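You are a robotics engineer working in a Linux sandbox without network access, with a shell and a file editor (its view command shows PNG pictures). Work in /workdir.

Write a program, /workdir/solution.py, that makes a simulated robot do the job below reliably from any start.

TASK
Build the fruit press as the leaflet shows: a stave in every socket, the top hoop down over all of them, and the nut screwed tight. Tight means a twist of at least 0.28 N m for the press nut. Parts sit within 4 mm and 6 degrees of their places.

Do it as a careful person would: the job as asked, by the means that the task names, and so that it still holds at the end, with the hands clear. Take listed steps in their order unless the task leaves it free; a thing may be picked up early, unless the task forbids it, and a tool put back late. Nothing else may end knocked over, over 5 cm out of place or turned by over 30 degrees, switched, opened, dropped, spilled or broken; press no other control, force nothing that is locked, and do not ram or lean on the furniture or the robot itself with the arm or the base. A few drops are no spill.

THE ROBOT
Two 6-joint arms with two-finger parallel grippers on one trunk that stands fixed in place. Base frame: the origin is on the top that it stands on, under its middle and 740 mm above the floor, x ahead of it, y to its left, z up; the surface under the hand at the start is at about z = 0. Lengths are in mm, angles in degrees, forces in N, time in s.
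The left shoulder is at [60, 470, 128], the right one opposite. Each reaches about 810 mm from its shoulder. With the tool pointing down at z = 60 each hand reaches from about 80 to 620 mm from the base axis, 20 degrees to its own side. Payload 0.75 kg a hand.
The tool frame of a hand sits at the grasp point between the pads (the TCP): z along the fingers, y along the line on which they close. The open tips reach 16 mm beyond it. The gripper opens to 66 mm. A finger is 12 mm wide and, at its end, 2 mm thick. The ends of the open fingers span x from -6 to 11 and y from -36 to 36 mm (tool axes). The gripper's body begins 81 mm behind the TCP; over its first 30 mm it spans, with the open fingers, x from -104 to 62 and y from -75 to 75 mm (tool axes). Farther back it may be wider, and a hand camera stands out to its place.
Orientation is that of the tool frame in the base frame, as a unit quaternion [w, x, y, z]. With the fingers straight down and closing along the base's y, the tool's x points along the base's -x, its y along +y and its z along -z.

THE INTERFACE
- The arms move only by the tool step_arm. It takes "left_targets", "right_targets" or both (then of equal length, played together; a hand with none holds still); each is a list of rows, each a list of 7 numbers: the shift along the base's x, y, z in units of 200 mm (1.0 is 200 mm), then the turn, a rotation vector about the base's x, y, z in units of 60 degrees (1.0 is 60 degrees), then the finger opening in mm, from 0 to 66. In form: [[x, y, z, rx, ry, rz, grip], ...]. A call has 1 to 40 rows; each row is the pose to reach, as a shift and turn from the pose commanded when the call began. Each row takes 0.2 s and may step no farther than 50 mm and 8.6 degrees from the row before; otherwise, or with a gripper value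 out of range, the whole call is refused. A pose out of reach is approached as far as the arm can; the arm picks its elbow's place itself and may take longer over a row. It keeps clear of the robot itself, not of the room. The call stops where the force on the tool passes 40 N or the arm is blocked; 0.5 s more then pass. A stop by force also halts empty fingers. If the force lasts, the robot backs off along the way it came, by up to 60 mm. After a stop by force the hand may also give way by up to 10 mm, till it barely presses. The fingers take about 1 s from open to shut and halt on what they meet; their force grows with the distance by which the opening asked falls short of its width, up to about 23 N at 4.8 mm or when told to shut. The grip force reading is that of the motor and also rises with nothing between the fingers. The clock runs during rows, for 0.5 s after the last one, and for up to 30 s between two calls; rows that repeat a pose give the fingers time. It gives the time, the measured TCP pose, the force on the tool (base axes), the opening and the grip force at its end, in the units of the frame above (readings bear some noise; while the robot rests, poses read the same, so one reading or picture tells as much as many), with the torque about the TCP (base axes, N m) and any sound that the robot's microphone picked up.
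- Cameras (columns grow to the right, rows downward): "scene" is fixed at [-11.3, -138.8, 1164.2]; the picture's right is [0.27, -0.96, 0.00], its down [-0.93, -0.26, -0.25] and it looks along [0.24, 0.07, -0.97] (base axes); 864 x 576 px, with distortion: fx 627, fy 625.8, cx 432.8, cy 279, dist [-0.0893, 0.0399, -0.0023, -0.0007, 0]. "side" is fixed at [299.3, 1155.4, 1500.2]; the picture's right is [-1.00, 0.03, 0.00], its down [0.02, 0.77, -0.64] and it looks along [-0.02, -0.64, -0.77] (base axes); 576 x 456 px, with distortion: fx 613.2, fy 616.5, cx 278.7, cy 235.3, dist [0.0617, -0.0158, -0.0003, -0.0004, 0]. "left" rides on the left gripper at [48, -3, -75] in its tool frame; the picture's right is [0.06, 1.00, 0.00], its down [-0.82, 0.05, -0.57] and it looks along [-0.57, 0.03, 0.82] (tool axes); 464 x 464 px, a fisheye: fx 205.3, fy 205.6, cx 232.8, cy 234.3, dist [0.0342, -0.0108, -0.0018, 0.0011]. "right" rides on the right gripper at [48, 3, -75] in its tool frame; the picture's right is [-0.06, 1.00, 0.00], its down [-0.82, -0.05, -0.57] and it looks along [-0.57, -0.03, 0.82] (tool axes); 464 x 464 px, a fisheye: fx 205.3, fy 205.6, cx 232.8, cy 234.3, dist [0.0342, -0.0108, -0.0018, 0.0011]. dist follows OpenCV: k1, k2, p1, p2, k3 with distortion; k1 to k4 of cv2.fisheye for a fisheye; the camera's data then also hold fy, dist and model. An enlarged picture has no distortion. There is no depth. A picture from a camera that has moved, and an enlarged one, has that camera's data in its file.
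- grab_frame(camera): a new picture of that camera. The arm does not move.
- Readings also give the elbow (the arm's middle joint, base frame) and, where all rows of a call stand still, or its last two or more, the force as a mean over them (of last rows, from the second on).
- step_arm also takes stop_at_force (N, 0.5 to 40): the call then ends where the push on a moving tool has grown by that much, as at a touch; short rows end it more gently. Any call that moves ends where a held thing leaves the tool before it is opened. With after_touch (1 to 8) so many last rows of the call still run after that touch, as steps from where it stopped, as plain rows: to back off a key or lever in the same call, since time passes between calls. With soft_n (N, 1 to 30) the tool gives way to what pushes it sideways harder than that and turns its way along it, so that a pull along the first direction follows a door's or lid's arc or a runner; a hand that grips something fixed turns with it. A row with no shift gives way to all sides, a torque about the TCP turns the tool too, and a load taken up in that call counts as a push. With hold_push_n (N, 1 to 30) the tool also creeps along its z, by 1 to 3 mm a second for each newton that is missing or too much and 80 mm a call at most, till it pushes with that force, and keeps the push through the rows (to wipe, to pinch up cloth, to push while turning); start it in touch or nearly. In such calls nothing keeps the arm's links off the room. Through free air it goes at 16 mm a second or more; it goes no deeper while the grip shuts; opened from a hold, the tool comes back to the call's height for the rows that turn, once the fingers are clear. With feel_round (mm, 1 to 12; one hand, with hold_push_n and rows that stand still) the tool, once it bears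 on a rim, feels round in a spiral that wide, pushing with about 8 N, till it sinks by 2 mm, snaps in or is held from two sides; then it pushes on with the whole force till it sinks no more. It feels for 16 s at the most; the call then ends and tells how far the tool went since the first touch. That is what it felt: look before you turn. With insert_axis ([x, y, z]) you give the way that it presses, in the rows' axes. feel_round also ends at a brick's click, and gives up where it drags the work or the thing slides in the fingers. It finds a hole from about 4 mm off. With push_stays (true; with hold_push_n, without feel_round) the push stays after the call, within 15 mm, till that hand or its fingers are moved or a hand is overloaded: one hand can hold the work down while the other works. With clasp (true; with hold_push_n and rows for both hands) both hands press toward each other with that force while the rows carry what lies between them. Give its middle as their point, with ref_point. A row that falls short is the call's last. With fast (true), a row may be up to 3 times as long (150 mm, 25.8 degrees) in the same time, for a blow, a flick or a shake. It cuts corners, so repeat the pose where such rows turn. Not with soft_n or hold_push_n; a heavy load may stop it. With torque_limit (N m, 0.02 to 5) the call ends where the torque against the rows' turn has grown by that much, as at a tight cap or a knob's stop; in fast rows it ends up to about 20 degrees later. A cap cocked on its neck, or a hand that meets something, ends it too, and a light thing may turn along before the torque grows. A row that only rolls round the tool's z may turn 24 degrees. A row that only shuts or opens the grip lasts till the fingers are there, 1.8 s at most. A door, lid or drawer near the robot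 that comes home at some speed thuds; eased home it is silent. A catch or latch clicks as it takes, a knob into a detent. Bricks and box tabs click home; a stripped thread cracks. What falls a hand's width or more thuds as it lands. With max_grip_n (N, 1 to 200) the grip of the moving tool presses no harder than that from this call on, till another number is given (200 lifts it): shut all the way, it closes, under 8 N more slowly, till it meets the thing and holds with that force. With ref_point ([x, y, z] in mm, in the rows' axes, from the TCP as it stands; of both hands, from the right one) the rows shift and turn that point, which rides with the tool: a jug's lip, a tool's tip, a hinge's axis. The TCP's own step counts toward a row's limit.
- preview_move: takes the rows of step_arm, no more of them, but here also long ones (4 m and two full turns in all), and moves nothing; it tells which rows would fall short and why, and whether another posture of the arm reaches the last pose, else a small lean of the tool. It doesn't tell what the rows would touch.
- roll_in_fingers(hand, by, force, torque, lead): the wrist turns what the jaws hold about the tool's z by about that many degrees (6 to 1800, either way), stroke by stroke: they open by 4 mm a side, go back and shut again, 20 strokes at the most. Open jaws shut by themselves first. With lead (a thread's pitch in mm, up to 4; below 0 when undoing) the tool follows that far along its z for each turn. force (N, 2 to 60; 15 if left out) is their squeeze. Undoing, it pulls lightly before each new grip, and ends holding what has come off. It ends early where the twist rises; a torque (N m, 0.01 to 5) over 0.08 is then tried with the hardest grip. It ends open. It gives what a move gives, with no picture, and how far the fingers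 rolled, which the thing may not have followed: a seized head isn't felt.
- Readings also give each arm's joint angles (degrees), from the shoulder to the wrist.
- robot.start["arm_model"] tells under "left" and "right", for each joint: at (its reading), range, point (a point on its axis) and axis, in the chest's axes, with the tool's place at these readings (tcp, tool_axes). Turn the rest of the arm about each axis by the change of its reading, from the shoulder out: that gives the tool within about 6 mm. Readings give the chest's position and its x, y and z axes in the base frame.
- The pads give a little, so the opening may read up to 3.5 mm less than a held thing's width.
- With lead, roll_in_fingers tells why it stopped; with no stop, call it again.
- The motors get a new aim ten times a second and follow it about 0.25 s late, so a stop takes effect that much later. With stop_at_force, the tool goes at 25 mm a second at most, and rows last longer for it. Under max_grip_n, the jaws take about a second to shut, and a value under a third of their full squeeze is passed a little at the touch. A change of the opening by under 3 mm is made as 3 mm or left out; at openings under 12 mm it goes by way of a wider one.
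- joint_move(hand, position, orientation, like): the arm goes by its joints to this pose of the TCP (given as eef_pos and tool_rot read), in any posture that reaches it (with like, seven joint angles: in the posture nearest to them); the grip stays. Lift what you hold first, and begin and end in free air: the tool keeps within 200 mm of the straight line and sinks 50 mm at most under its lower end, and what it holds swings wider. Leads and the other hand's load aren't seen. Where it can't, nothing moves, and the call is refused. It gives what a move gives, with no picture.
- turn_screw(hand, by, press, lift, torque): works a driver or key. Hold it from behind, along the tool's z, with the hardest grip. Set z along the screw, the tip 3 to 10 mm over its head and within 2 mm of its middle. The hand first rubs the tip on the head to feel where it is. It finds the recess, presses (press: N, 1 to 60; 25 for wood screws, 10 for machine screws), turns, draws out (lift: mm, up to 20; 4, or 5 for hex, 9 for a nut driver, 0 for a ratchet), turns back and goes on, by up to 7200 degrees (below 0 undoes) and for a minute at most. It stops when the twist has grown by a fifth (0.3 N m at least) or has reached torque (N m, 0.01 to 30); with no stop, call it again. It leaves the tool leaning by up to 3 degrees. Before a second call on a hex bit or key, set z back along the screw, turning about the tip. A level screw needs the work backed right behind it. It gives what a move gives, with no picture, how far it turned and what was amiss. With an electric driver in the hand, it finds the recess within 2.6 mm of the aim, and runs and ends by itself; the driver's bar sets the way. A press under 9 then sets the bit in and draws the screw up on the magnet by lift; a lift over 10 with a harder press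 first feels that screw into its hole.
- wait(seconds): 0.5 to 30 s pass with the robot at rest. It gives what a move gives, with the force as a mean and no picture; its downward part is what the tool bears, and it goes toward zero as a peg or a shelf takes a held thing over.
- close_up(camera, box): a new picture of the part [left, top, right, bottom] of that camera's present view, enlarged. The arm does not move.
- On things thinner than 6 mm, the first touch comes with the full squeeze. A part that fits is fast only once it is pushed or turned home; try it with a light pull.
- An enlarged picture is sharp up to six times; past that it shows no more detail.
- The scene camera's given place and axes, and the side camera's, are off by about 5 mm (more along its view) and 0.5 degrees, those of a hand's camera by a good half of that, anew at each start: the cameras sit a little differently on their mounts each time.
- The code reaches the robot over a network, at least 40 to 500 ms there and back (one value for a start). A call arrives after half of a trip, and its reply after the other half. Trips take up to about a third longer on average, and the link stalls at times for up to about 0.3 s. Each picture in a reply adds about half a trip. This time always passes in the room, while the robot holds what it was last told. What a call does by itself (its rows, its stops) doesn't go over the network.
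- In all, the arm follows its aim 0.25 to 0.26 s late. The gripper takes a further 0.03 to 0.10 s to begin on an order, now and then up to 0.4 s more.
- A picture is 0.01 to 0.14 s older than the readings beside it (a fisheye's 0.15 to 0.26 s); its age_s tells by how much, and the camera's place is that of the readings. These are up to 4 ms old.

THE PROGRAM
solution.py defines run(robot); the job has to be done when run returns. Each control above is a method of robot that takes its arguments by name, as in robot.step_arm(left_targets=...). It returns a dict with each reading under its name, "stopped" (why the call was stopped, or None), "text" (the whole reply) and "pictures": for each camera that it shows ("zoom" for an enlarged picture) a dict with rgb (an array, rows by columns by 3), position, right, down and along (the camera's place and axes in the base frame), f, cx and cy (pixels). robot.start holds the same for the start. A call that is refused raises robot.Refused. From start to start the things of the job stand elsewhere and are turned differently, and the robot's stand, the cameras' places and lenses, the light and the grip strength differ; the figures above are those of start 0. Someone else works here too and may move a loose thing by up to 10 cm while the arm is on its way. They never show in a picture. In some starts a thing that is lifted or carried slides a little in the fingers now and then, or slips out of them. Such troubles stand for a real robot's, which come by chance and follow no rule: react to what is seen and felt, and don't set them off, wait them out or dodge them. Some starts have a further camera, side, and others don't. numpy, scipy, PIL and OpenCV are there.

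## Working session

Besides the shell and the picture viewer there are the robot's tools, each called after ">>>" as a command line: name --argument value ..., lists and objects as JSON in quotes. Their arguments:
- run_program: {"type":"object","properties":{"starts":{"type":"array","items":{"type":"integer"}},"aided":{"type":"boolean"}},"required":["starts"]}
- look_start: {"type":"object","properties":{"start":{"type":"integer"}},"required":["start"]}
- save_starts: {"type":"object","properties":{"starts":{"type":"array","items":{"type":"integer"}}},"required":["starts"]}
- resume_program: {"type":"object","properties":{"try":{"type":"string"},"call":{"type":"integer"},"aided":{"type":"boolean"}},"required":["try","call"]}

Start 0 reads:
clock: 0.0
left_eef_pos: [320.5, 341.5, 303.4]
left_tool_rot: [-0.002, 0.0, 1.0, 0.001]
left_contact_force: [0.2, -0.1, -0.4]
left_ft_torque: [0.06, 0.06, 0.01]
left_grip_width: 66.1
left_grasp_force: 0.0
left_joint angles: [26.3, -11.3, 0.0, 88.0, 0.0, 103.7, 26.2]
left_elbow: [60.1, 470.0, 433.9]
right_eef_pos: [300.6, -469.9, 326.2]
right_tool_rot: [-0.004, 0.001, 1.0, 0.0]
right_contact_force: [-0.2, -0.3, 0.3]
right_ft_torque: [0.03, -0.01, -0.01]
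right_grip_width: 66.1
right_grasp_force: 0.0
right_joint angles: [0.0, -19.2, 0.0, 90.8, 0.0, 108.9, 0.1]
right_elbow: [16.9, -470.1, 431.0]
chest position: [-0.1, -0.0, 128.1]
chest axes: [[1.0, 0.0, 0.0], [0.0, 1.0, 0.0], [0.0, 0.0, 1.0]]
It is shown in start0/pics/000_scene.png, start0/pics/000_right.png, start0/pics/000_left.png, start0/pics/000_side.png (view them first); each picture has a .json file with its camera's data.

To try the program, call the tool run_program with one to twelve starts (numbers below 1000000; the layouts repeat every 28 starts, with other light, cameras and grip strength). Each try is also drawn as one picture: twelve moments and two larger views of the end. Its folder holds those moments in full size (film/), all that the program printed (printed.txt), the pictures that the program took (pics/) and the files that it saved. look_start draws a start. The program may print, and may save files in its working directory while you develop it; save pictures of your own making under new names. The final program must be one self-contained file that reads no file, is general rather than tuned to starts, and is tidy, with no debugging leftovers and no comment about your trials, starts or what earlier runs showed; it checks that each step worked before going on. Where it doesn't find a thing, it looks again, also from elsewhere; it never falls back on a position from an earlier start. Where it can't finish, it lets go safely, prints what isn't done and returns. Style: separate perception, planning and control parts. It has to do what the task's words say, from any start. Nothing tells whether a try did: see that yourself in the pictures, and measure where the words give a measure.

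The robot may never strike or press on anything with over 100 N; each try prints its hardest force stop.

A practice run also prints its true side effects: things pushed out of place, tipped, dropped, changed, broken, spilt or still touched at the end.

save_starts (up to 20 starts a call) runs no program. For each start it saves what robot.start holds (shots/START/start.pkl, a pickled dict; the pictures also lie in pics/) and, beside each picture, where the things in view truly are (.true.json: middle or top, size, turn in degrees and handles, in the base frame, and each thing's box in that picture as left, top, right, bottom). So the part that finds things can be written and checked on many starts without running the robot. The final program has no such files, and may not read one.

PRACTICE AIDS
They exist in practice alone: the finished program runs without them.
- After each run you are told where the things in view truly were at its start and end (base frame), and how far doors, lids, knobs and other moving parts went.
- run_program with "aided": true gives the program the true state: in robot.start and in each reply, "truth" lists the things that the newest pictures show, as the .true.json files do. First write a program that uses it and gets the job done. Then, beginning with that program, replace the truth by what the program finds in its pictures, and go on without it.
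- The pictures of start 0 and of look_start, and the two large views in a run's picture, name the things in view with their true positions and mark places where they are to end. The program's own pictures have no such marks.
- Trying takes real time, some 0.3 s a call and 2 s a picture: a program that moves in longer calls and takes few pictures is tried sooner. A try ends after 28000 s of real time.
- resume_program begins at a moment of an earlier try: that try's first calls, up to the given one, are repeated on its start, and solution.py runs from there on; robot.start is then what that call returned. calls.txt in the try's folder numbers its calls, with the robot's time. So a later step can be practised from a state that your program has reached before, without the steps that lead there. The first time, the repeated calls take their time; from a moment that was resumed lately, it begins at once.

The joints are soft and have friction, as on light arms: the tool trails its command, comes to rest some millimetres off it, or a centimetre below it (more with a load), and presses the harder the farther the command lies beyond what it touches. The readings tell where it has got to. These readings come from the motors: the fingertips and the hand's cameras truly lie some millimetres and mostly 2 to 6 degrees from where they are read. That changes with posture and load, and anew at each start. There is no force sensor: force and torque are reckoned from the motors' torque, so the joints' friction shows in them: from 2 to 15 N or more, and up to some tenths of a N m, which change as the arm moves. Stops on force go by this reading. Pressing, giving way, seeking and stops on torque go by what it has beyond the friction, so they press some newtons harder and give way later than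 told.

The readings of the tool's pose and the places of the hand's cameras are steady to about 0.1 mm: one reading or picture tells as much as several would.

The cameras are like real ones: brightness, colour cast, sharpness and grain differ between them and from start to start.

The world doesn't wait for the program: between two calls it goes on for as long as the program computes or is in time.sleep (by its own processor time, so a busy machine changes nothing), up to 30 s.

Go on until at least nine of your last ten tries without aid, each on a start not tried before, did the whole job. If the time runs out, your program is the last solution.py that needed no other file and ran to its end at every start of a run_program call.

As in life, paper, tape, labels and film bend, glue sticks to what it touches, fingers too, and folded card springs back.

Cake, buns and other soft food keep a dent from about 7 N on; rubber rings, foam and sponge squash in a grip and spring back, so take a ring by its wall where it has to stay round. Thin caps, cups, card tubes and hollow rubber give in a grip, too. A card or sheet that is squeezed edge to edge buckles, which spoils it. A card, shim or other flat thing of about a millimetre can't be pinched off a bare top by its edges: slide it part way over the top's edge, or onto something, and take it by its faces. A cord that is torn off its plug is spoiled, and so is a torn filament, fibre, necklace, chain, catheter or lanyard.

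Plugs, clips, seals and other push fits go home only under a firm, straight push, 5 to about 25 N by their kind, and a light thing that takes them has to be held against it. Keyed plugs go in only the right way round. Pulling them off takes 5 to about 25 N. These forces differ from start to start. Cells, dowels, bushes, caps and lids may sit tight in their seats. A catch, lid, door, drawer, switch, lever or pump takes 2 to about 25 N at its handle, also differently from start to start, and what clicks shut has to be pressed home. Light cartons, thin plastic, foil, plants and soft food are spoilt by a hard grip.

```bash
cd /workdir; ls -laR . | head -50; cat start0/pics/*.json; nproc; free -g; python3 -c "import cv2, numpy, scipy; print(cv2.__version__, numpy.__version__, scipy.__version__)"
```

```text
.:
total 16
drwxr-xr-x  4 agent agent 4096 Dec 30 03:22 .
drwxr-xr-x 22 root  root  4096 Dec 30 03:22 ..
drwxr-xr-x  2 agent agent 4096 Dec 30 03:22 pics
drwxr-xr-x  3 agent agent 4096 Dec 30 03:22 start0

./pics:
total 8
drwxr-xr-x 2 agent agent 4096 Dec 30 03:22 .
drwxr-xr-x 4 agent agent 4096 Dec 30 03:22 ..

./start0:
total 12
drwxr-xr-x 3 agent agent 4096 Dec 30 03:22 .
drwxr-xr-x 4 agent agent 4096 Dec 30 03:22 ..
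drwxr-xr-x 2 agent agent 4096 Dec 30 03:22 pics

./start0/pics:
total 1580
drwxr-xr-x 2 agent agent   4096 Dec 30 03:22 .
drwxr-xr-x 3 agent agent   4096 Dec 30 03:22 ..
-rw-r--r-- 1 agent agent    269 Jan  1  1970 000_left.json
-rw-r--r-- 1 agent agent 260734 Jan  1  1970 000_left.png
-rw-r--r-- 1 agent agent    273 Jan  1  1970 000_right.json
-rw-r--r-- 1 agent agent 267003 Jan  1  1970 000_right.png
-rw-r--r-- 1 agent agent    275 Jan  1  1970 000_scene.json
-rw-r--r-- 1 agent agent 683372 Jan  1  1970 000_scene.png
-rw-r--r-- 1 agent agent    275 Jan  1  1970 000_side.json
-rw-r--r-- 1 agent agent 373645 Jan  1  1970 000_side.png
{"position": [273.0, 338.0, 379.0], "right": [-0.0614, 0.9981, 0.001], "down": [0.8187, 0.0498, 0.5721], "along": [0.571, 0.036, -0.8202], "f": 205.3, "cx": 232.8, "cy": 234.3, "fy": 205.6, "dist": [0.0342, -0.0108, -0.0018, 0.0011], "model": "fisheye", "age_s": 0.252}{"position": [251.9, -466.6, 400.2], "right": [0.06, 0.9982, -0.0014], "down": [0.8206, -0.0485, 0.5694], "along": [0.5683, -0.0354, -0.8221], "f": 205.3, "cx": 232.8, "cy": 234.3, "fy": 205.6, "dist": [0.0342, -0.0108, -0.0018, 0.0011], "model": "fisheye", "age_s": 0.204}{"position": [-11.3, -138.8, 1164.2], "right": [0.2731, -0.962, 0.0], "down": [-0.9323, -0.2647, -0.2463], "along": [0.237, 0.0673, -0.9692], "f": 627.0, "cx": 432.8, "cy": 279.0, "fy": 625.8, "dist": [-0.0893, 0.0399, -0.0023, -0.0007, 0], "model": "radial", "age_s": 0.051}{"position": [299.3, 1155.4, 1500.2], "right": [-0.9997, 0.0261, 0.0], "down": [0.02, 0.7664, -0.6421], "along": [-0.0167, -0.6419, -0.7666], "f": 613.2, "cx": 278.7, "cy": 235.3, "fy": 616.5, "dist": [0.0617, -0.0158, -0.0003, -0.0004, 0], "model": "radial", "age_s": 0.045}2
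               total        used        free      shared  buff/cache   available
Mem:               3           0           3           0           0           3
Swap:              0           0           0
4.12.0 2.3.5 1.16.1
```

View /workdir/start0/pics/000_scene.png

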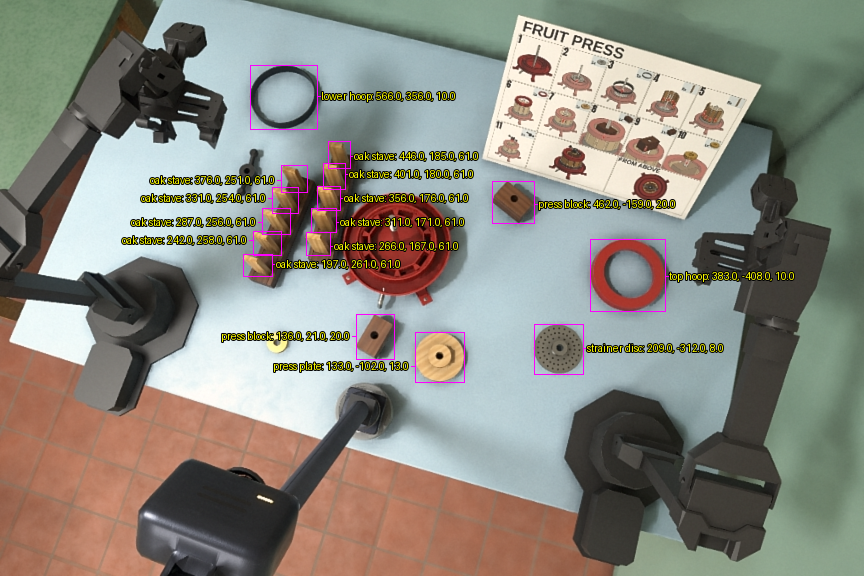

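View /workdir/start0/pics/000_right.png

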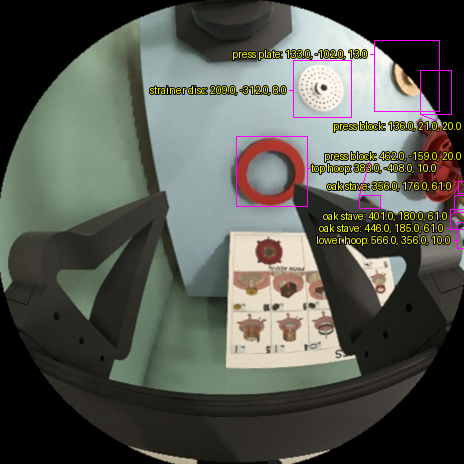

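View /workdir/start0/pics/000_left.png

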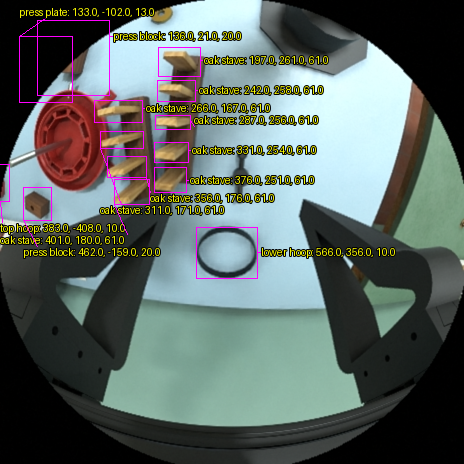

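View /workdir/start0/pics/000_side.png

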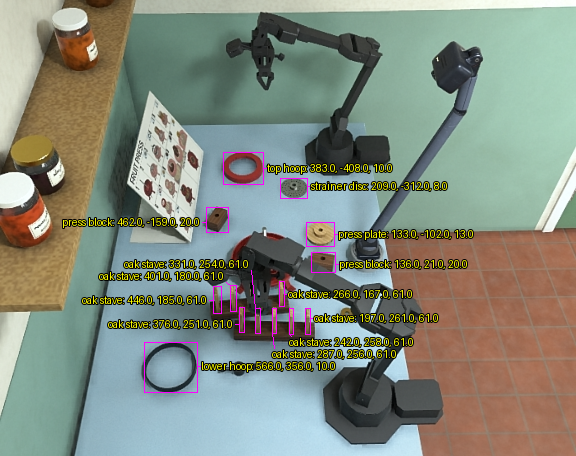

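>>> save_starts --starts '[0,1,2,3,4,5,6,7,8,9,10,11,12,13,14,15,16,17,18,19]'

```text
shots/0: start.pkl, pics/000_scene.true.json, pics/000_right.true.json, pics/000_left.true.json, pics/000_side.true.json
shots/1: start.pkl, pics/000_scene.true.json, pics/000_right.true.json, pics/000_left.true.json, pics/000_side.true.json
shots/2: start.pkl, pics/000_scene.true.json, pics/000_right.true.json, pics/000_left.true.json, pics/000_side.true.json
shots/3: start.pkl, pics/000_scene.true.json, pics/000_right.true.json, pics/000_left.true.json, pics/000_side.true.json
shots/4: start.pkl, pics/000_scene.true.json, pics/000_right.true.json, pics/000_left.true.json, pics/000_side.true.json
shots/5: start.pkl, pics/000_scene.true.json, pics/000_right.true.json, pics/000_left.true.json, pics/000_side.true.json
shots/6: start.pkl, pics/000_scene.true.json, pics/000_right.true.json, pics/000_left.true.json, pics/000_side.true.json
shots/7: start.pkl, pics/000_scene.true.json, pics/000_right.true.json, pics/000_left.true.json, pics/000_side.true.json
shots/8: start.pkl, pics/000_scene.true.json, pics/000_right.true.json, pics/000_left.true.json, pics/000_side.true.json
shots/9: start.pkl, pics/000_scene.true.json, pics/000_right.true.json, pics/000_left.true.json, pics/000_side.true.json
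shots/10: start.pkl, pics/000_scene.true.json, pics/000_right.true.json, pics/000_left.true.json, pics/000_side.true.json
shots/11: start.pkl, pics/000_scene.true.json, pics/000_right.true.json, pics/000_left.true.json, pics/000_side.true.json
shots/12: start.pkl, pics/000_scene.true.json, pics/000_right.true.json, pics/000_left.true.json, pics/000_side.true.json
shots/13: start.pkl, pics/000_scene.true.json, pics/000_right.true.json, pics/000_left.true.json, pics/000_side.true.json
shots/14: start.pkl, pics/000_scene.true.json, pics/000_right.true.json, pics/000_left.true.json, pics/000_side.true.json
shots/15: start.pkl, pics/000_scene.true.json, pics/000_right.true.json, pics/000_left.true.json, pics/000_side.true.json
shots/16: start.pkl, pics/000_scene.true.json, pics/000_right.true.json, pics/000_left.true.json, pics/000_side.true.json
shots/17: start.pkl, pics/000_scene.true.json, pics/000_right.true.json, pics/000_left.true.json, pics/000_side.true.json
shots/18: start.pkl, pics/000_scene.true.json, pics/000_right.true.json, pics/000_left.true.json, pics/000_side.true.json
shots/19: start.pkl, pics/000_scene.true.json, pics/000_right.true.json, pics/000_left.true.json, pics/000_side.true.json
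```

```bash
cd /workdir; ls -R shots/0; cat shots/0/pics/*scene*.true.json; python3 -c "
import pickle
s=pickle.load(open('shots/0/start.pkl','rb'))
for k,v in s.items():
    if k!='pictures': print(k,':',v)
for k,v in s['pictures'].items(): print(k,{a:(b if a!='rgb' else b.shape) for a,b in v.items()})
"
```

```text
shots/0:
pics
start.pkl

shots/0/pics:
000_left.json
000_left.png
000_left.true.json
000_right.json
000_right.png
000_right.true.json
000_scene.json
000_scene.png
000_scene.true.json
000_side.json
000_side.png
000_side.true.json
{"time_s": 0.0, "things": [{"name": "strainer disc", "centre": [209.0, -312.0, 8.0], "size": [92.0, 92.0, 15.0], "yaw": 72.0, "tilt": 0, "foot_top_z": [0.0, 15.0], "box": [534, 324, 583, 374]}, {"name": "lower hoop", "centre": [566.0, 356.0, 10.0], "size": [137.0, 137.0, 20.0], "yaw": -77.0, "tilt": 0, "foot_top_z": [0.0, 20.0], "box": [250, 65, 317, 129]}, {"name": "top hoop", "centre": [383.0, -408.0, 10.0], "size": [140.0, 140.0, 19.0], "yaw": 129.0, "tilt": 0, "foot_top_z": [0.0, 19.0], "box": [590, 239, 665, 311]}, {"name": "oak stave", "centre": [266.0, 167.0, 61.0], "size": [10.0, 28.0, 110.0], "yaw": 6.0, "tilt": 0, "foot_top_z": [6.0, 116.0], "box": [306, 232, 330, 255]}, {"name": "oak stave", "centre": [311.0, 171.0, 61.0], "size": [10.0, 28.0, 110.0], "yaw": 6.0, "tilt": 0, "foot_top_z": [6.0, 116.0], "box": [311, 208, 336, 232]}, {"name": "oak stave", "centre": [356.0, 176.0, 61.0], "size": [10.0, 28.0, 110.0], "yaw": 6.0, "tilt": 0, "foot_top_z": [6.0, 116.0], "box": [317, 186, 340, 210]}, {"name": "oak stave", "centre": [401.0, 180.0, 61.0], "size": [10.0, 28.0, 110.0], "yaw": 6.0, "tilt": 0, "foot_top_z": [6.0, 116.0], "box": [323, 163, 345, 189]}, {"name": "oak stave", "centre": [446.0, 185.0, 61.0], "size": [10.0,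 28.0, 110.0], "yaw": 6.0, "tilt": 0, "foot_top_z": [6.0, 116.0], "box": [328, 141, 350, 168]}, {"name": "oak stave", "centre": [197.0, 261.0, 61.0], "size": [10.0, 28.0, 110.0], "yaw": -3.0, "tilt": 0, "foot_top_z": [6.0, 116.0], "box": [243, 254, 272, 276]}, {"name": "oak stave", "centre": [242.0, 258.0, 61.0], "size": [10.0, 28.0, 110.0], "yaw": -3.0, "tilt": 0, "foot_top_z": [6.0, 116.0], "box": [253, 231, 281, 255]}, {"name": "oak stave", "centre": [287.0, 256.0, 61.0], "size": [10.0, 28.0, 110.0], "yaw": -3.0, "tilt": 0, "foot_top_z": [6.0, 116.0], "box": [262, 208, 290, 234]}, {"name": "oak stave", "centre": [331.0, 254.0, 61.0], "size": [10.0, 28.0, 110.0], "yaw": -3.0, "tilt": 0, "foot_top_z": [6.0, 116.0], "box": [272, 187, 298, 213]}, {"name": "oak stave", "centre": [376.0, 251.0, 61.0], "size": [10.0, 28.0, 110.0], "yaw": -3.0, "tilt": 0, "foot_top_z": [6.0, 116.0], "box": [281, 165, 307, 192]}, {"name": "press plate", "centre": [133.0, -102.0, 13.0], "size": [90.0, 90.0, 25.0], "yaw": 142.0, "tilt": 0, "foot_top_z": [0.0, 25.0], "box": [415, 332, 464, 382]}, {"name": "press block", "centre": [136.0, 21.0, 20.0], "size": [68.0, 40.0, 39.0], "yaw": -13.0, "tilt": 0, "foot_top_z": [0.0, 39.0], "box": [356, 314, 394, 359]}, {"name": "press block", "centre": [462.0, -159.0, 20.0], "size": [68.0, 40.0, 39.0], "yaw": -115.0, "tilt": 0, "foot_top_z": [0.0, 39.0], "box": [492, 181, 534, 223]}]}stopped : None
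text : clock: 0.0
left_eef_pos: [320.5, 341.5, 303.4]
left_tool_rot: [-0.002, 0.0, 1.0, 0.001]
left_contact_force: [0.2, -0.1, -0.4]
left_ft_torque: [0.06, 0.06, 0.01]
left_grip_width: 66.1
left_grasp_force: 0.0
left_joint angles: [26.3, -11.3, 0.0, 88.0, 0.0, 103.7, 26.2]
left_elbow: [60.1, 470.0, 433.9]
right_eef_pos: [300.6, -469.9, 326.2]
right_tool_rot: [-0.004, 0.001, 1.0, 0.0]
right_contact_force: [-0.2, -0.3, 0.3]
right_ft_torque: [0.03, -0.01, -0.01]
right_grip_width: 66.1
right_grasp_force: 0.0
right_joint angles: [0.0, -19.2, 0.0, 90.8, 0.0, 108.9, 0.1]
right_elbow: [16.9, -470.1, 431.0]
chest position: [-0.1, -0.0, 128.1]
chest axes: [[1.0, 0.0, 0.0], [0.0, 1.0, 0.0], [0.0, 0.0, 1.0]]
clock : 0.0
left_eef_pos : [320.5, 341.5, 303.4]
left_tool_rot : [-0.002, 0.0, 1.0, 0.001]
left_contact_force : [0.2, -0.1, -0.4]
left_ft_torque : [0.06, 0.06, 0.01]
left_grip_width : 66.1
left_grasp_force : 0.0
left_joint angles : [26.3, -11.3, 0.0, 88.0, 0.0, 103.7, 26.2]
left_elbow : [60.1, 470.0, 433.9]
right_eef_pos : [300.6, -469.9, 326.2]
right_tool_rot : [-0.004, 0.001, 1.0, 0.0]
right_contact_force : [-0.2, -0.3, 0.3]
right_ft_torque : [0.03, -0.01, -0.01]
right_grip_width : 66.1
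right_grasp_force : 0.0
right_joint angles : [0.0, -19.2, 0.0, 90.8, 0.0, 108.9, 0.1]
right_elbow : [16.9, -470.1, 431.0]
chest position : [-0.1, -0.0, 128.1]
chest axes : [[1.0, 0.0, 0.0], [0.0, 1.0, 0.0], [0.0, 0.0, 1.0]]
arm_model : {'left': {'at': [26.28, -11.31, 0.0, 87.95, 0.02, 103.67, 26.25], 'range': [[-175.0, 175.0], [-104.0, 70.0], [0.0, 0.0], [2.0, 178.0], [-175.0, 175.0], [-105.0, 126.0], [-175.0, 175.0]], 'point': [[60.0, 470.0, -48.0], [60.0, 470.0, 0.0], [60.0, 470.0, 0.0], [59.6, 470.2, 305.9], [234.1, 384.0, 352.1], [321.3, 341.0, 375.2], [320.8, 341.2, 270.5]], 'axis': [[0.0, 0.0, -1.0], [0.4428, 0.8966, 0.0], [0.0, 0.0, 0.0], [0.4428, 0.8966, 0.0], [-0.8724, 0.4308, -0.2311], [0.4429, 0.8966, -0.0004], [0.005, -0.0021, 1.0]], 'slides': [False, False, False, False, False, False, False], 'tcp': [320.4, 341.4, 175.5], 'tool_axes': [[-1.0, -0.0002, 0.0042], [-0.0001, 1.0, 0.0021], [-0.0042, 0.0021, -1.0]]}, 'right': {'at': [0.03, -19.24, 0.0, 90.82, 0.0, 108.91, 0.07], 'range': [[-175.0, 175.0], [-104.0, 70.0], [0.0, 0.0], [2.0, 178.0], [-175.0, 175.0], [-105.0, 126.0], [-175.0, 175.0]], 'point': [[60.0, -470.0, -48.0], [60.0, -470.0, 0.0], [60.0, -470.0, 0.0], [17.4, -470.0, 302.9], [207.1, -469.9, 366.1], [302.0, -469.9, 397.7], [301.1, -469.9, 293.0]], 'axis': [[0.0, 0.0, 1.0], [-0.0005, 1.0, 0.0], [0.0, 0.0, 0.0], [-0.0005, 1.0, 0.0], [0.9487, 0.0004, 0.316], [-0.0005, 1.0, 0.0], [-0.0085, 0.0, -1.0]], 'slides': [False, False, False, False, False, False, False], 'tcp': [300.4, -469.9, 198.0], 'tool_axes': [[-1.0, 0.0016, 0.0077], [0.0016, 1.0, 0.0], [-0.0077, 0.0, -1.0]]}}
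scene {'position': array([ -11.3, -138.8, 1164.2]), 'right': array([ 0.2731, -0.962 ,  0.    ]), 'down': array([-0.9323, -0.2647, -0.2463]), 'along': array([ 0.237 ,  0.0673, -0.9692]), 'f': 627.0, 'cx': 432.8, 'cy': 279.0, 'fy': 625.8, 'dist': array([-0.0893,  0.0399, -0.0023, -0.0007,  0.    ]), 'model': 'radial', 'age_s': 0.051, 'rgb': (576, 864, 3)}
right {'position': array([ 251.9, -466.6,  400.2]), 'right': array([ 0.06  ,  0.9982, -0.0014]), 'down': array([ 0.8206, -0.0485,  0.5694]), 'along': array([ 0.5683, -0.0354, -0.8221]), 'f': 205.3, 'cx': 232.8, 'cy': 234.3, 'fy': 205.6, 'dist': array([ 0.0342, -0.0108, -0.0018,  0.0011]), 'model': 'fisheye', 'age_s': 0.204, 'rgb': (464, 464, 3)}
left {'position': array([273., 338., 379.]), 'right': array([-0.0614,  0.9981,  0.001 ]), 'down': array([0.8187, 0.0498, 0.5721]), 'along': array([ 0.571 ,  0.036 , -0.8202]), 'f': 205.3, 'cx': 232.8, 'cy': 234.3, 'fy': 205.6, 'dist': array([ 0.0342, -0.0108, -0.0018,  0.0011]), 'model': 'fisheye', 'age_s': 0.252, 'rgb': (464, 464, 3)}
side {'position': array([ 299.3, 1155.4, 1500.2]), 'right': array([-0.9997,  0.0261,  0.    ]), 'down': array([ 0.02  ,  0.7664, -0.6421]), 'along': array([-0.0167, -0.6419, -0.7666]), 'f': 613.2, 'cx': 278.7, 'cy': 235.3, 'fy': 616.5, 'dist': array([ 0.0617, -0.0158, -0.0003, -0.0004,  0.    ]), 'model': 'radial', 'age_s': 0.045, 'rgb': (456, 576, 3)}
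```

>>> save_starts --starts '[20,21,22,23,24,25,26,27]'

```text
shots/20: start.pkl, pics/000_scene.true.json, pics/000_right.true.json, pics/000_left.true.json, pics/000_side.true.json
shots/21: start.pkl, pics/000_scene.true.json, pics/000_right.true.json, pics/000_left.true.json, pics/000_side.true.json
shots/22: start.pkl, pics/000_scene.true.json, pics/000_right.true.json, pics/000_left.true.json, pics/000_side.true.json
shots/23: start.pkl, pics/000_scene.true.json, pics/000_right.true.json, pics/000_left.true.json, pics/000_side.true.json
shots/24: start.pkl, pics/000_scene.true.json, pics/000_right.true.json, pics/000_left.true.json, pics/000_side.true.json
shots/25: start.pkl, pics/000_scene.true.json, pics/000_right.true.json, pics/000_left.true.json, pics/000_side.true.json
shots/26: start.pkl, pics/000_scene.true.json, pics/000_right.true.json, pics/000_left.true.json, pics/000_side.true.json
shots/27: start.pkl, pics/000_scene.true.json, pics/000_right.true.json, pics/000_left.true.json, pics/000_side.true.json
```

```bash
cd /workdir; cat > solution.py <<'E'
import numpy as np
from PIL import Image
def run(robot):
    def z(cam,box,name):
        r=robot.close_up(camera=cam,box=box)
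        p=r['pictures']['zoom']
        print({k:(v if k!='rgb' else v.shape) for k,v in p.items()})
        Image.fromarray(p['rgb']).save(name+'.png')
    z('scene',[480,10,770,225],'leaf')
    z('scene',[490,25,630,130],'leaf1')
    z('scene',[610,50,760,160],'leaf2')
    z('scene',[480,100,620,200],'leaf3')
    z('scene',[580,115,730,225],'leaf4')
    z('scene',[330,180,470,320],'base')
    z('scene',[230,130,370,290],'racks')
    z('scene',[220,130,290,200],'nut')
    z('scene',[240,310,310,380],'washer')
    z('scene',[345,300,485,400],'plate')
    z('scene',[520,230,680,390],'hoop')
    z('scene',[240,50,330,140],'lower')
E
```

```text
(no output)
```

>>> run_program --starts '[0]' --aided true

```text
start 0: the program ran to its end; ended at 13 s after 12 calls; force stops 0; side effects: none; picture: runs/003_start0/film.png
truly, at the start (base frame, mm): strainer disc middle [209.0, -312.0, 8.0], turned 72.0 degrees; lower hoop middle [566.0, 356.0, 10.0], turned -77.0 degrees; top hoop middle [383.0, -408.0, 10.0], turned 129.0 degrees; oak stave middle [266.0, 167.0, 61.0], turned 6.0 degrees; oak stave middle [311.0, 171.0, 61.0], turned 6.0 degrees; oak stave middle [356.0, 176.0, 61.0], turned 6.0 degrees; oak stave middle [401.0, 180.0, 61.0], turned 6.0 degrees; oak stave middle [446.0, 185.0, 61.0], turned 6.0 degrees; oak stave middle [197.0, 261.0, 61.0], turned -3.0 degrees; oak stave middle [242.0, 258.0, 61.0], turned -3.0 degrees; oak stave middle [287.0, 256.0, 61.0], turned -3.0 degrees; oak stave middle [331.0, 254.0, 61.0], turned -3.0 degrees; oak stave middle [376.0, 251.0, 61.0], turned -3.0 degrees; press plate middle [133.0, -102.0, 13.0], turned 142.0 degrees; press block middle [136.0, 21.0, 20.0], turned -13.0 degrees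; press block middle [462.0, -159.0, 20.0], turned -115.0 degrees
truly, at the end (base frame, mm): strainer disc middle [209.0, -312.0, 8.0], turned 72.0 degrees; lower hoop middle [566.0, 356.0, 10.0], turned -77.0 degrees; top hoop middle [383.0, -408.0, 10.0], turned 129.0 degrees; oak stave middle [266.0, 167.0, 61.0], turned 6.0 degrees; oak stave middle [311.0, 171.0, 61.0], turned 6.0 degrees; oak stave middle [356.0, 176.0, 61.0], turned 6.0 degrees; oak stave middle [401.0, 180.0, 61.0], turned 6.0 degrees; oak stave middle [446.0, 185.0, 61.0], turned 6.0 degrees; oak stave middle [197.0, 261.0, 61.0], turned -3.0 degrees; oak stave middle [242.0, 258.0, 61.0], turned -3.0 degrees; oak stave middle [287.0, 256.0, 61.0], turned -3.0 degrees; oak stave middle [331.0, 254.0, 61.0], turned -3.0 degrees; oak stave middle [376.0, 251.0, 61.0], turned -3.0 degrees; press plate middle [133.0, -102.0, 13.0], turned 142.0 degrees; press block middle [136.0, 21.0, 20.0], turned -13.0 degrees; press block middle [462.0, -159.0, 20.0], turned -115.0 degrees
.    ]), 'down': array([-0.9323, -0.2647, -0.2463]), 'along': array([ 0.237 ,  0.0673, -0.9692]), 'f': 3122.3, 'cx': -854.1, 'cy': 1174.6, 'age_s': 0.033, 'rgb': (576, 864, 3)}
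{'position': array([ -11.3, -138.8, 1164.2]), 'right': array([ 0.2731, -0.962 ,  0.    ]), 'down': array([-0.9323, -0.2647, -0.2463]), 'along': array([ 0.237 ,  0.0673, -0.9692]), 'f': 3528.6, 'cx': -235.3, 'cy': 1021.7, 'age_s': 0.034, 'rgb': (576, 864, 3)}
{'position': array([ -11.3, -138.8, 1164.2]), 'right': array([ 0.2731, -0.962 ,  0.    ]), 'down': array([-0.9323, -0.2647, -0.2463]), 'along': array([ 0.237 ,  0.0673, -0.9692]), 'f': 3185.0, 'cx': -717.0, 'cy': 851.9, 'age_s': 0.025, 'rgb': (576, 864, 3)}
{'position': array([ -11.3, -138.8, 1164.2]), 'right': array([ 0.2731, -0.962 ,  0.    ]), 'down': array([-0.9323, -0.2647, -0.2463]), 'along': array([ 0.237 ,  0.0673, -0.9692]), 'f': 2566.2, 'cx': 566.8, 'cy': 406.9, 'age_s': 0.042, 'rgb': (576, 864, 3)}
{'position': array([ -11.3, -138.8, 1164.2]), 'right': array([ 0.2731, -0.962 ,  0.    ]), 'down': array([-0.9323, -0.2647, -0.2463]), 'along': array([ 0.237 ,  0.0673, -0.9692]), 'f': 2226.6, 'cx': 907.8, 'cy': 535.7, 'age_s': 0.026, 'rgb': (576, 864, 3)}
{'position': array([ -11.3, -138.8, 1164.2]), 'right': array([ 0.2731, -0.962 ,  0.    ]), 'down': array([-0.9323, -0.2647, -0.2463]), 'along': array([ 0.237 ,  0.0673, -0.9692]), 'f': 5050.8, 'cx': 1877.6, 'cy': 1216.1, 'age_s': 0.05, 'rgb': (576, 864, 3)}
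{'position': array([ -11.3, -138.8, 1164.2]), 'right': array([ 0.2731, -0.962 ,  0.    ]), 'down': array([-0.9323, -0.2647, -0.2463]), 'along': array([ 0.237 ,  0.0673, -0.9692]), 'f': 5069.4, 'cx': 1717.4, 'cy': -252.3, 'age_s': 0.054, 'rgb': (576, 864, 3)}
{'position': array([ -11.3, -138.8, 1164.2]), 'right': array([ 0.2731, -0.962 ,  0.    ]), 'down': array([-0.9323, -0.2647, -0.2463]), 'along': array([ 0.237 ,  0.0673, -0.9692]), 'f': 3577.6, 'cx': 533.9, 'cy': -120.1, 'age_s': 0.041, 'rgb': (576, 864, 3)}
{'position': array([ -11.3, -138.8, 1164.2]), 'right': array([ 0.2731, -0.962 ,  0.    ]), 'down': array([-0.9323, -0.2647, -0.2463]), 'along': array([ 0.237 ,  0.0673, -0.9692]), 'f': 2215.8, 'cx': -167.0, 'cy': 174.9, 'age_s': 0.052, 'rgb': (576, 864, 3)}
{'position': array([ -11.3, -138.8, 1164.2]), 'right': array([ 0.2731, -0.962 ,  0.    ]), 'down': array([-0.9323, -0.2647, -0.2463]), 'along': array([ 0.237 ,  0.0673, -0.9692]), 'f': 3880.8, 'cx': 1358.0, 'cy': 1442.1, 'age_s': 0.052, 'rgb': (576, 864, 3)}
```

```bash
cd /workdir; ls -R runs/003_start0 | head -70
```

```text
runs/003_start0:
base.png
calls.txt
film
film.png
hoop.png
leaf.png
leaf1.png
leaf2.png
leaf3.png
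leaf4.png
lower.png
nut.png
pics
plate.png
printed.txt
racks.png
solution.py
washer.png

runs/003_start0/film:
00_0s.png
01_0s.png
02_6s.png
03_6s.png
04_6s.png
05_6s.png
06_11s.png
07_11s.png
08_11s.png
09_11s.png
10_13s.png
11_13s.png

runs/003_start0/pics:
000_left.json
000_left.png
000_right.json
000_right.png
000_scene.json
000_scene.png
000_side.json
000_side.png
001_zoom.json
001_zoom.png
002_zoom.json
002_zoom.png
003_zoom.json
003_zoom.png
004_zoom.json
004_zoom.png
005_zoom.json
005_zoom.png
006_zoom.json
006_zoom.png
008_zoom.json
008_zoom.png
009_zoom.json
009_zoom.png
010_zoom.json
010_zoom.png
011_zoom.json
011_zoom.png
012_zoom.json
012_zoom.png
014_zoom.json
014_zoom.png
```

View /workdir/runs/003_start0/leaf.png

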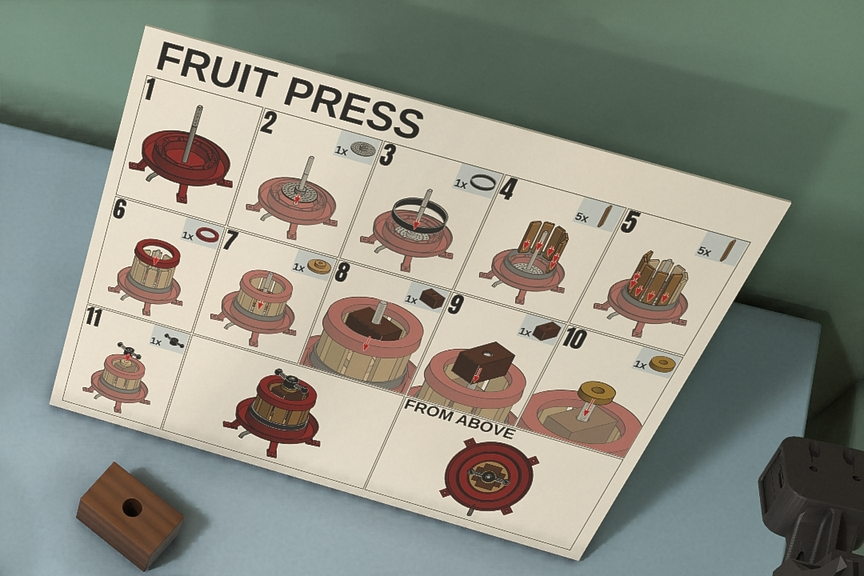

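View /workdir/runs/003_start0/leaf1.png

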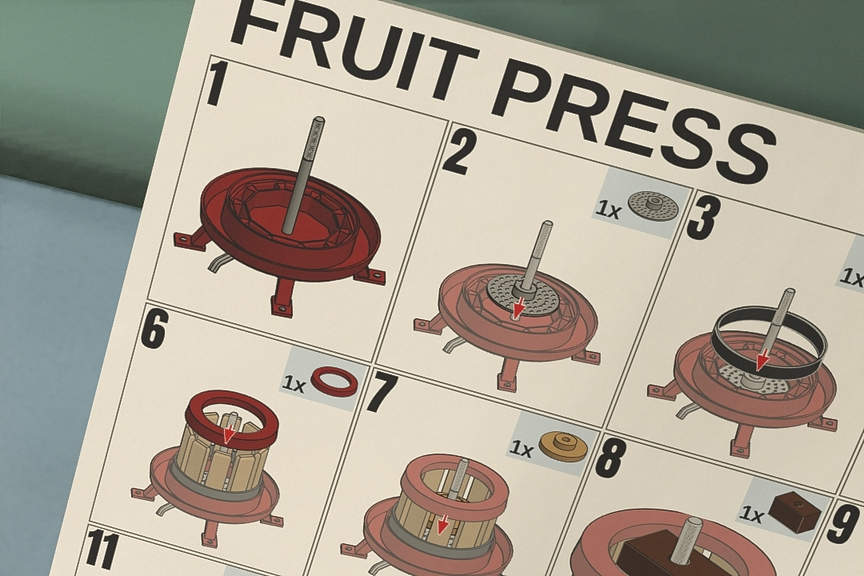

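View /workdir/runs/003_start0/leaf2.png

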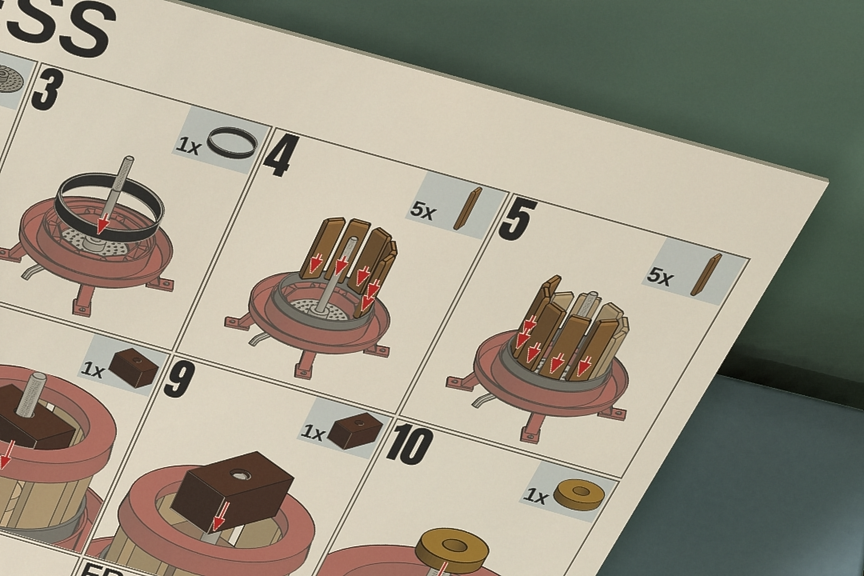

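View /workdir/runs/003_start0/leaf3.png

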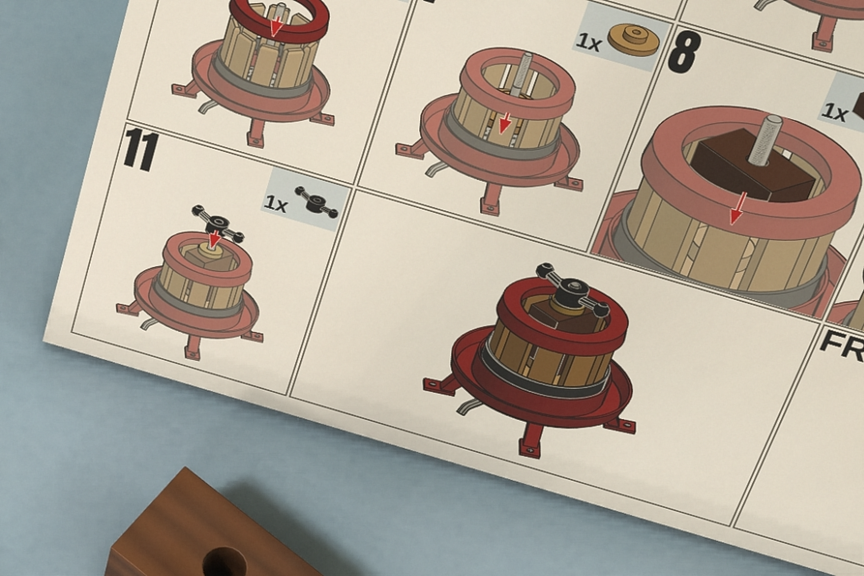

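View /workdir/runs/003_start0/leaf4.png

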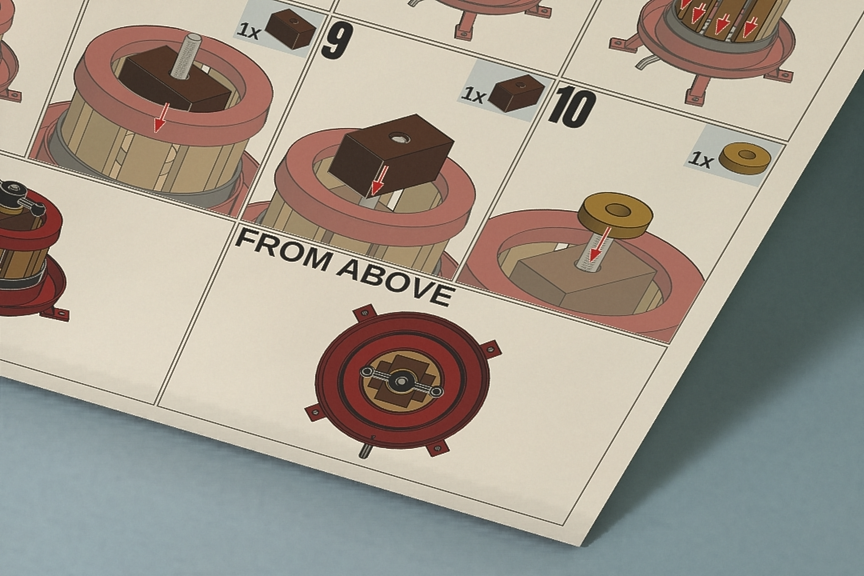

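View /workdir/runs/003_start0/base.png

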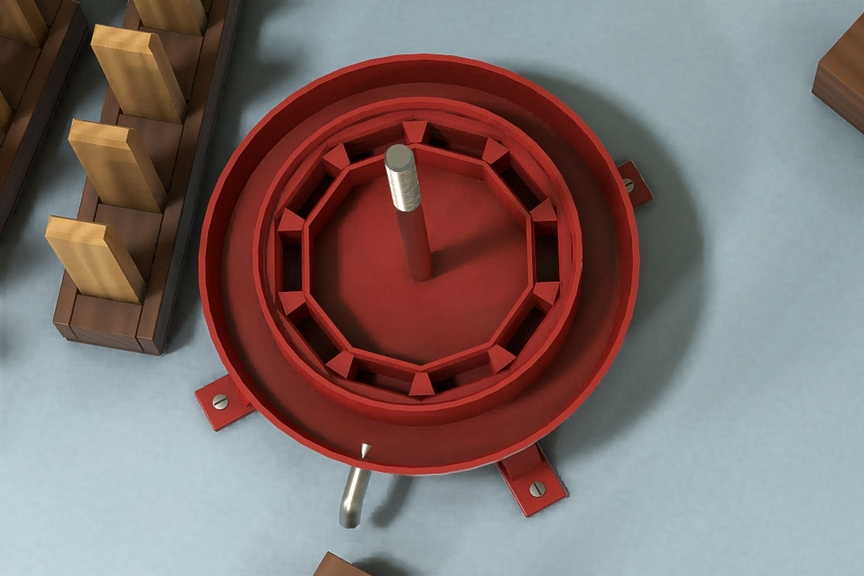

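View /workdir/runs/003_start0/racks.png

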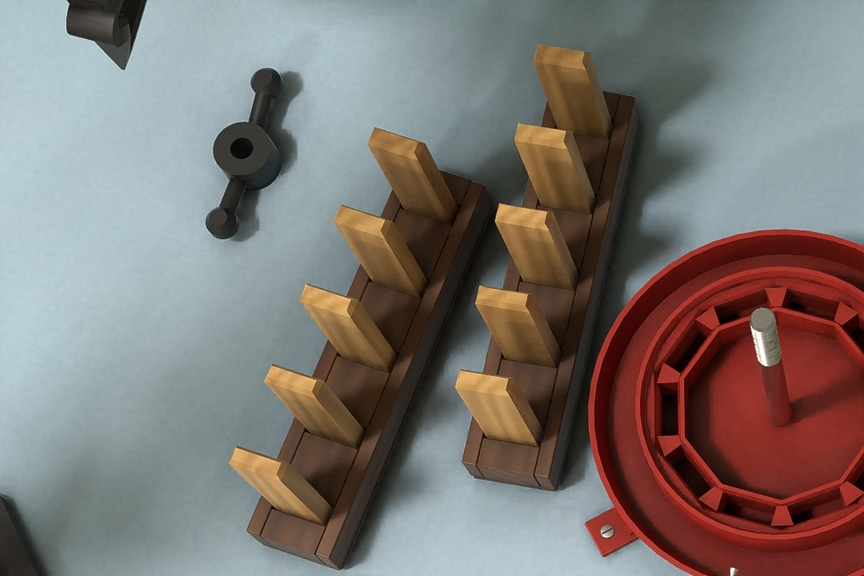

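```bash
cd /workdir; mkdir -p v; python3 -c "
from PIL import Image
ims=[Image.open('runs/003_start0/%s.png'%n) for n in ['nut','washer','plate','hoop']]
W=Image.new('RGB',(1728,1152))
for i,m in enumerate(ims): W.paste(m,((i%2)*864,(i//2)*576))
W.save('v/a.png')
W=Image.new('RGB',(4*500,4*333))
for i in range(16): W.paste(Image.open('shots/%d/pics/000_scene.png'%i).resize((500,333)),((i%4)*500,(i//4)*333))
W.save('v/b.png')
W=Image.new('RGB',(4*500,3*333))
for i in range(12): W.paste(Image.open('shots/%d/pics/000_scene.png'%(i+16)).resize((500,333)),((i%4)*500,(i//4)*333))
W.save('v/c.png')
"
```

```text
(no output)
```

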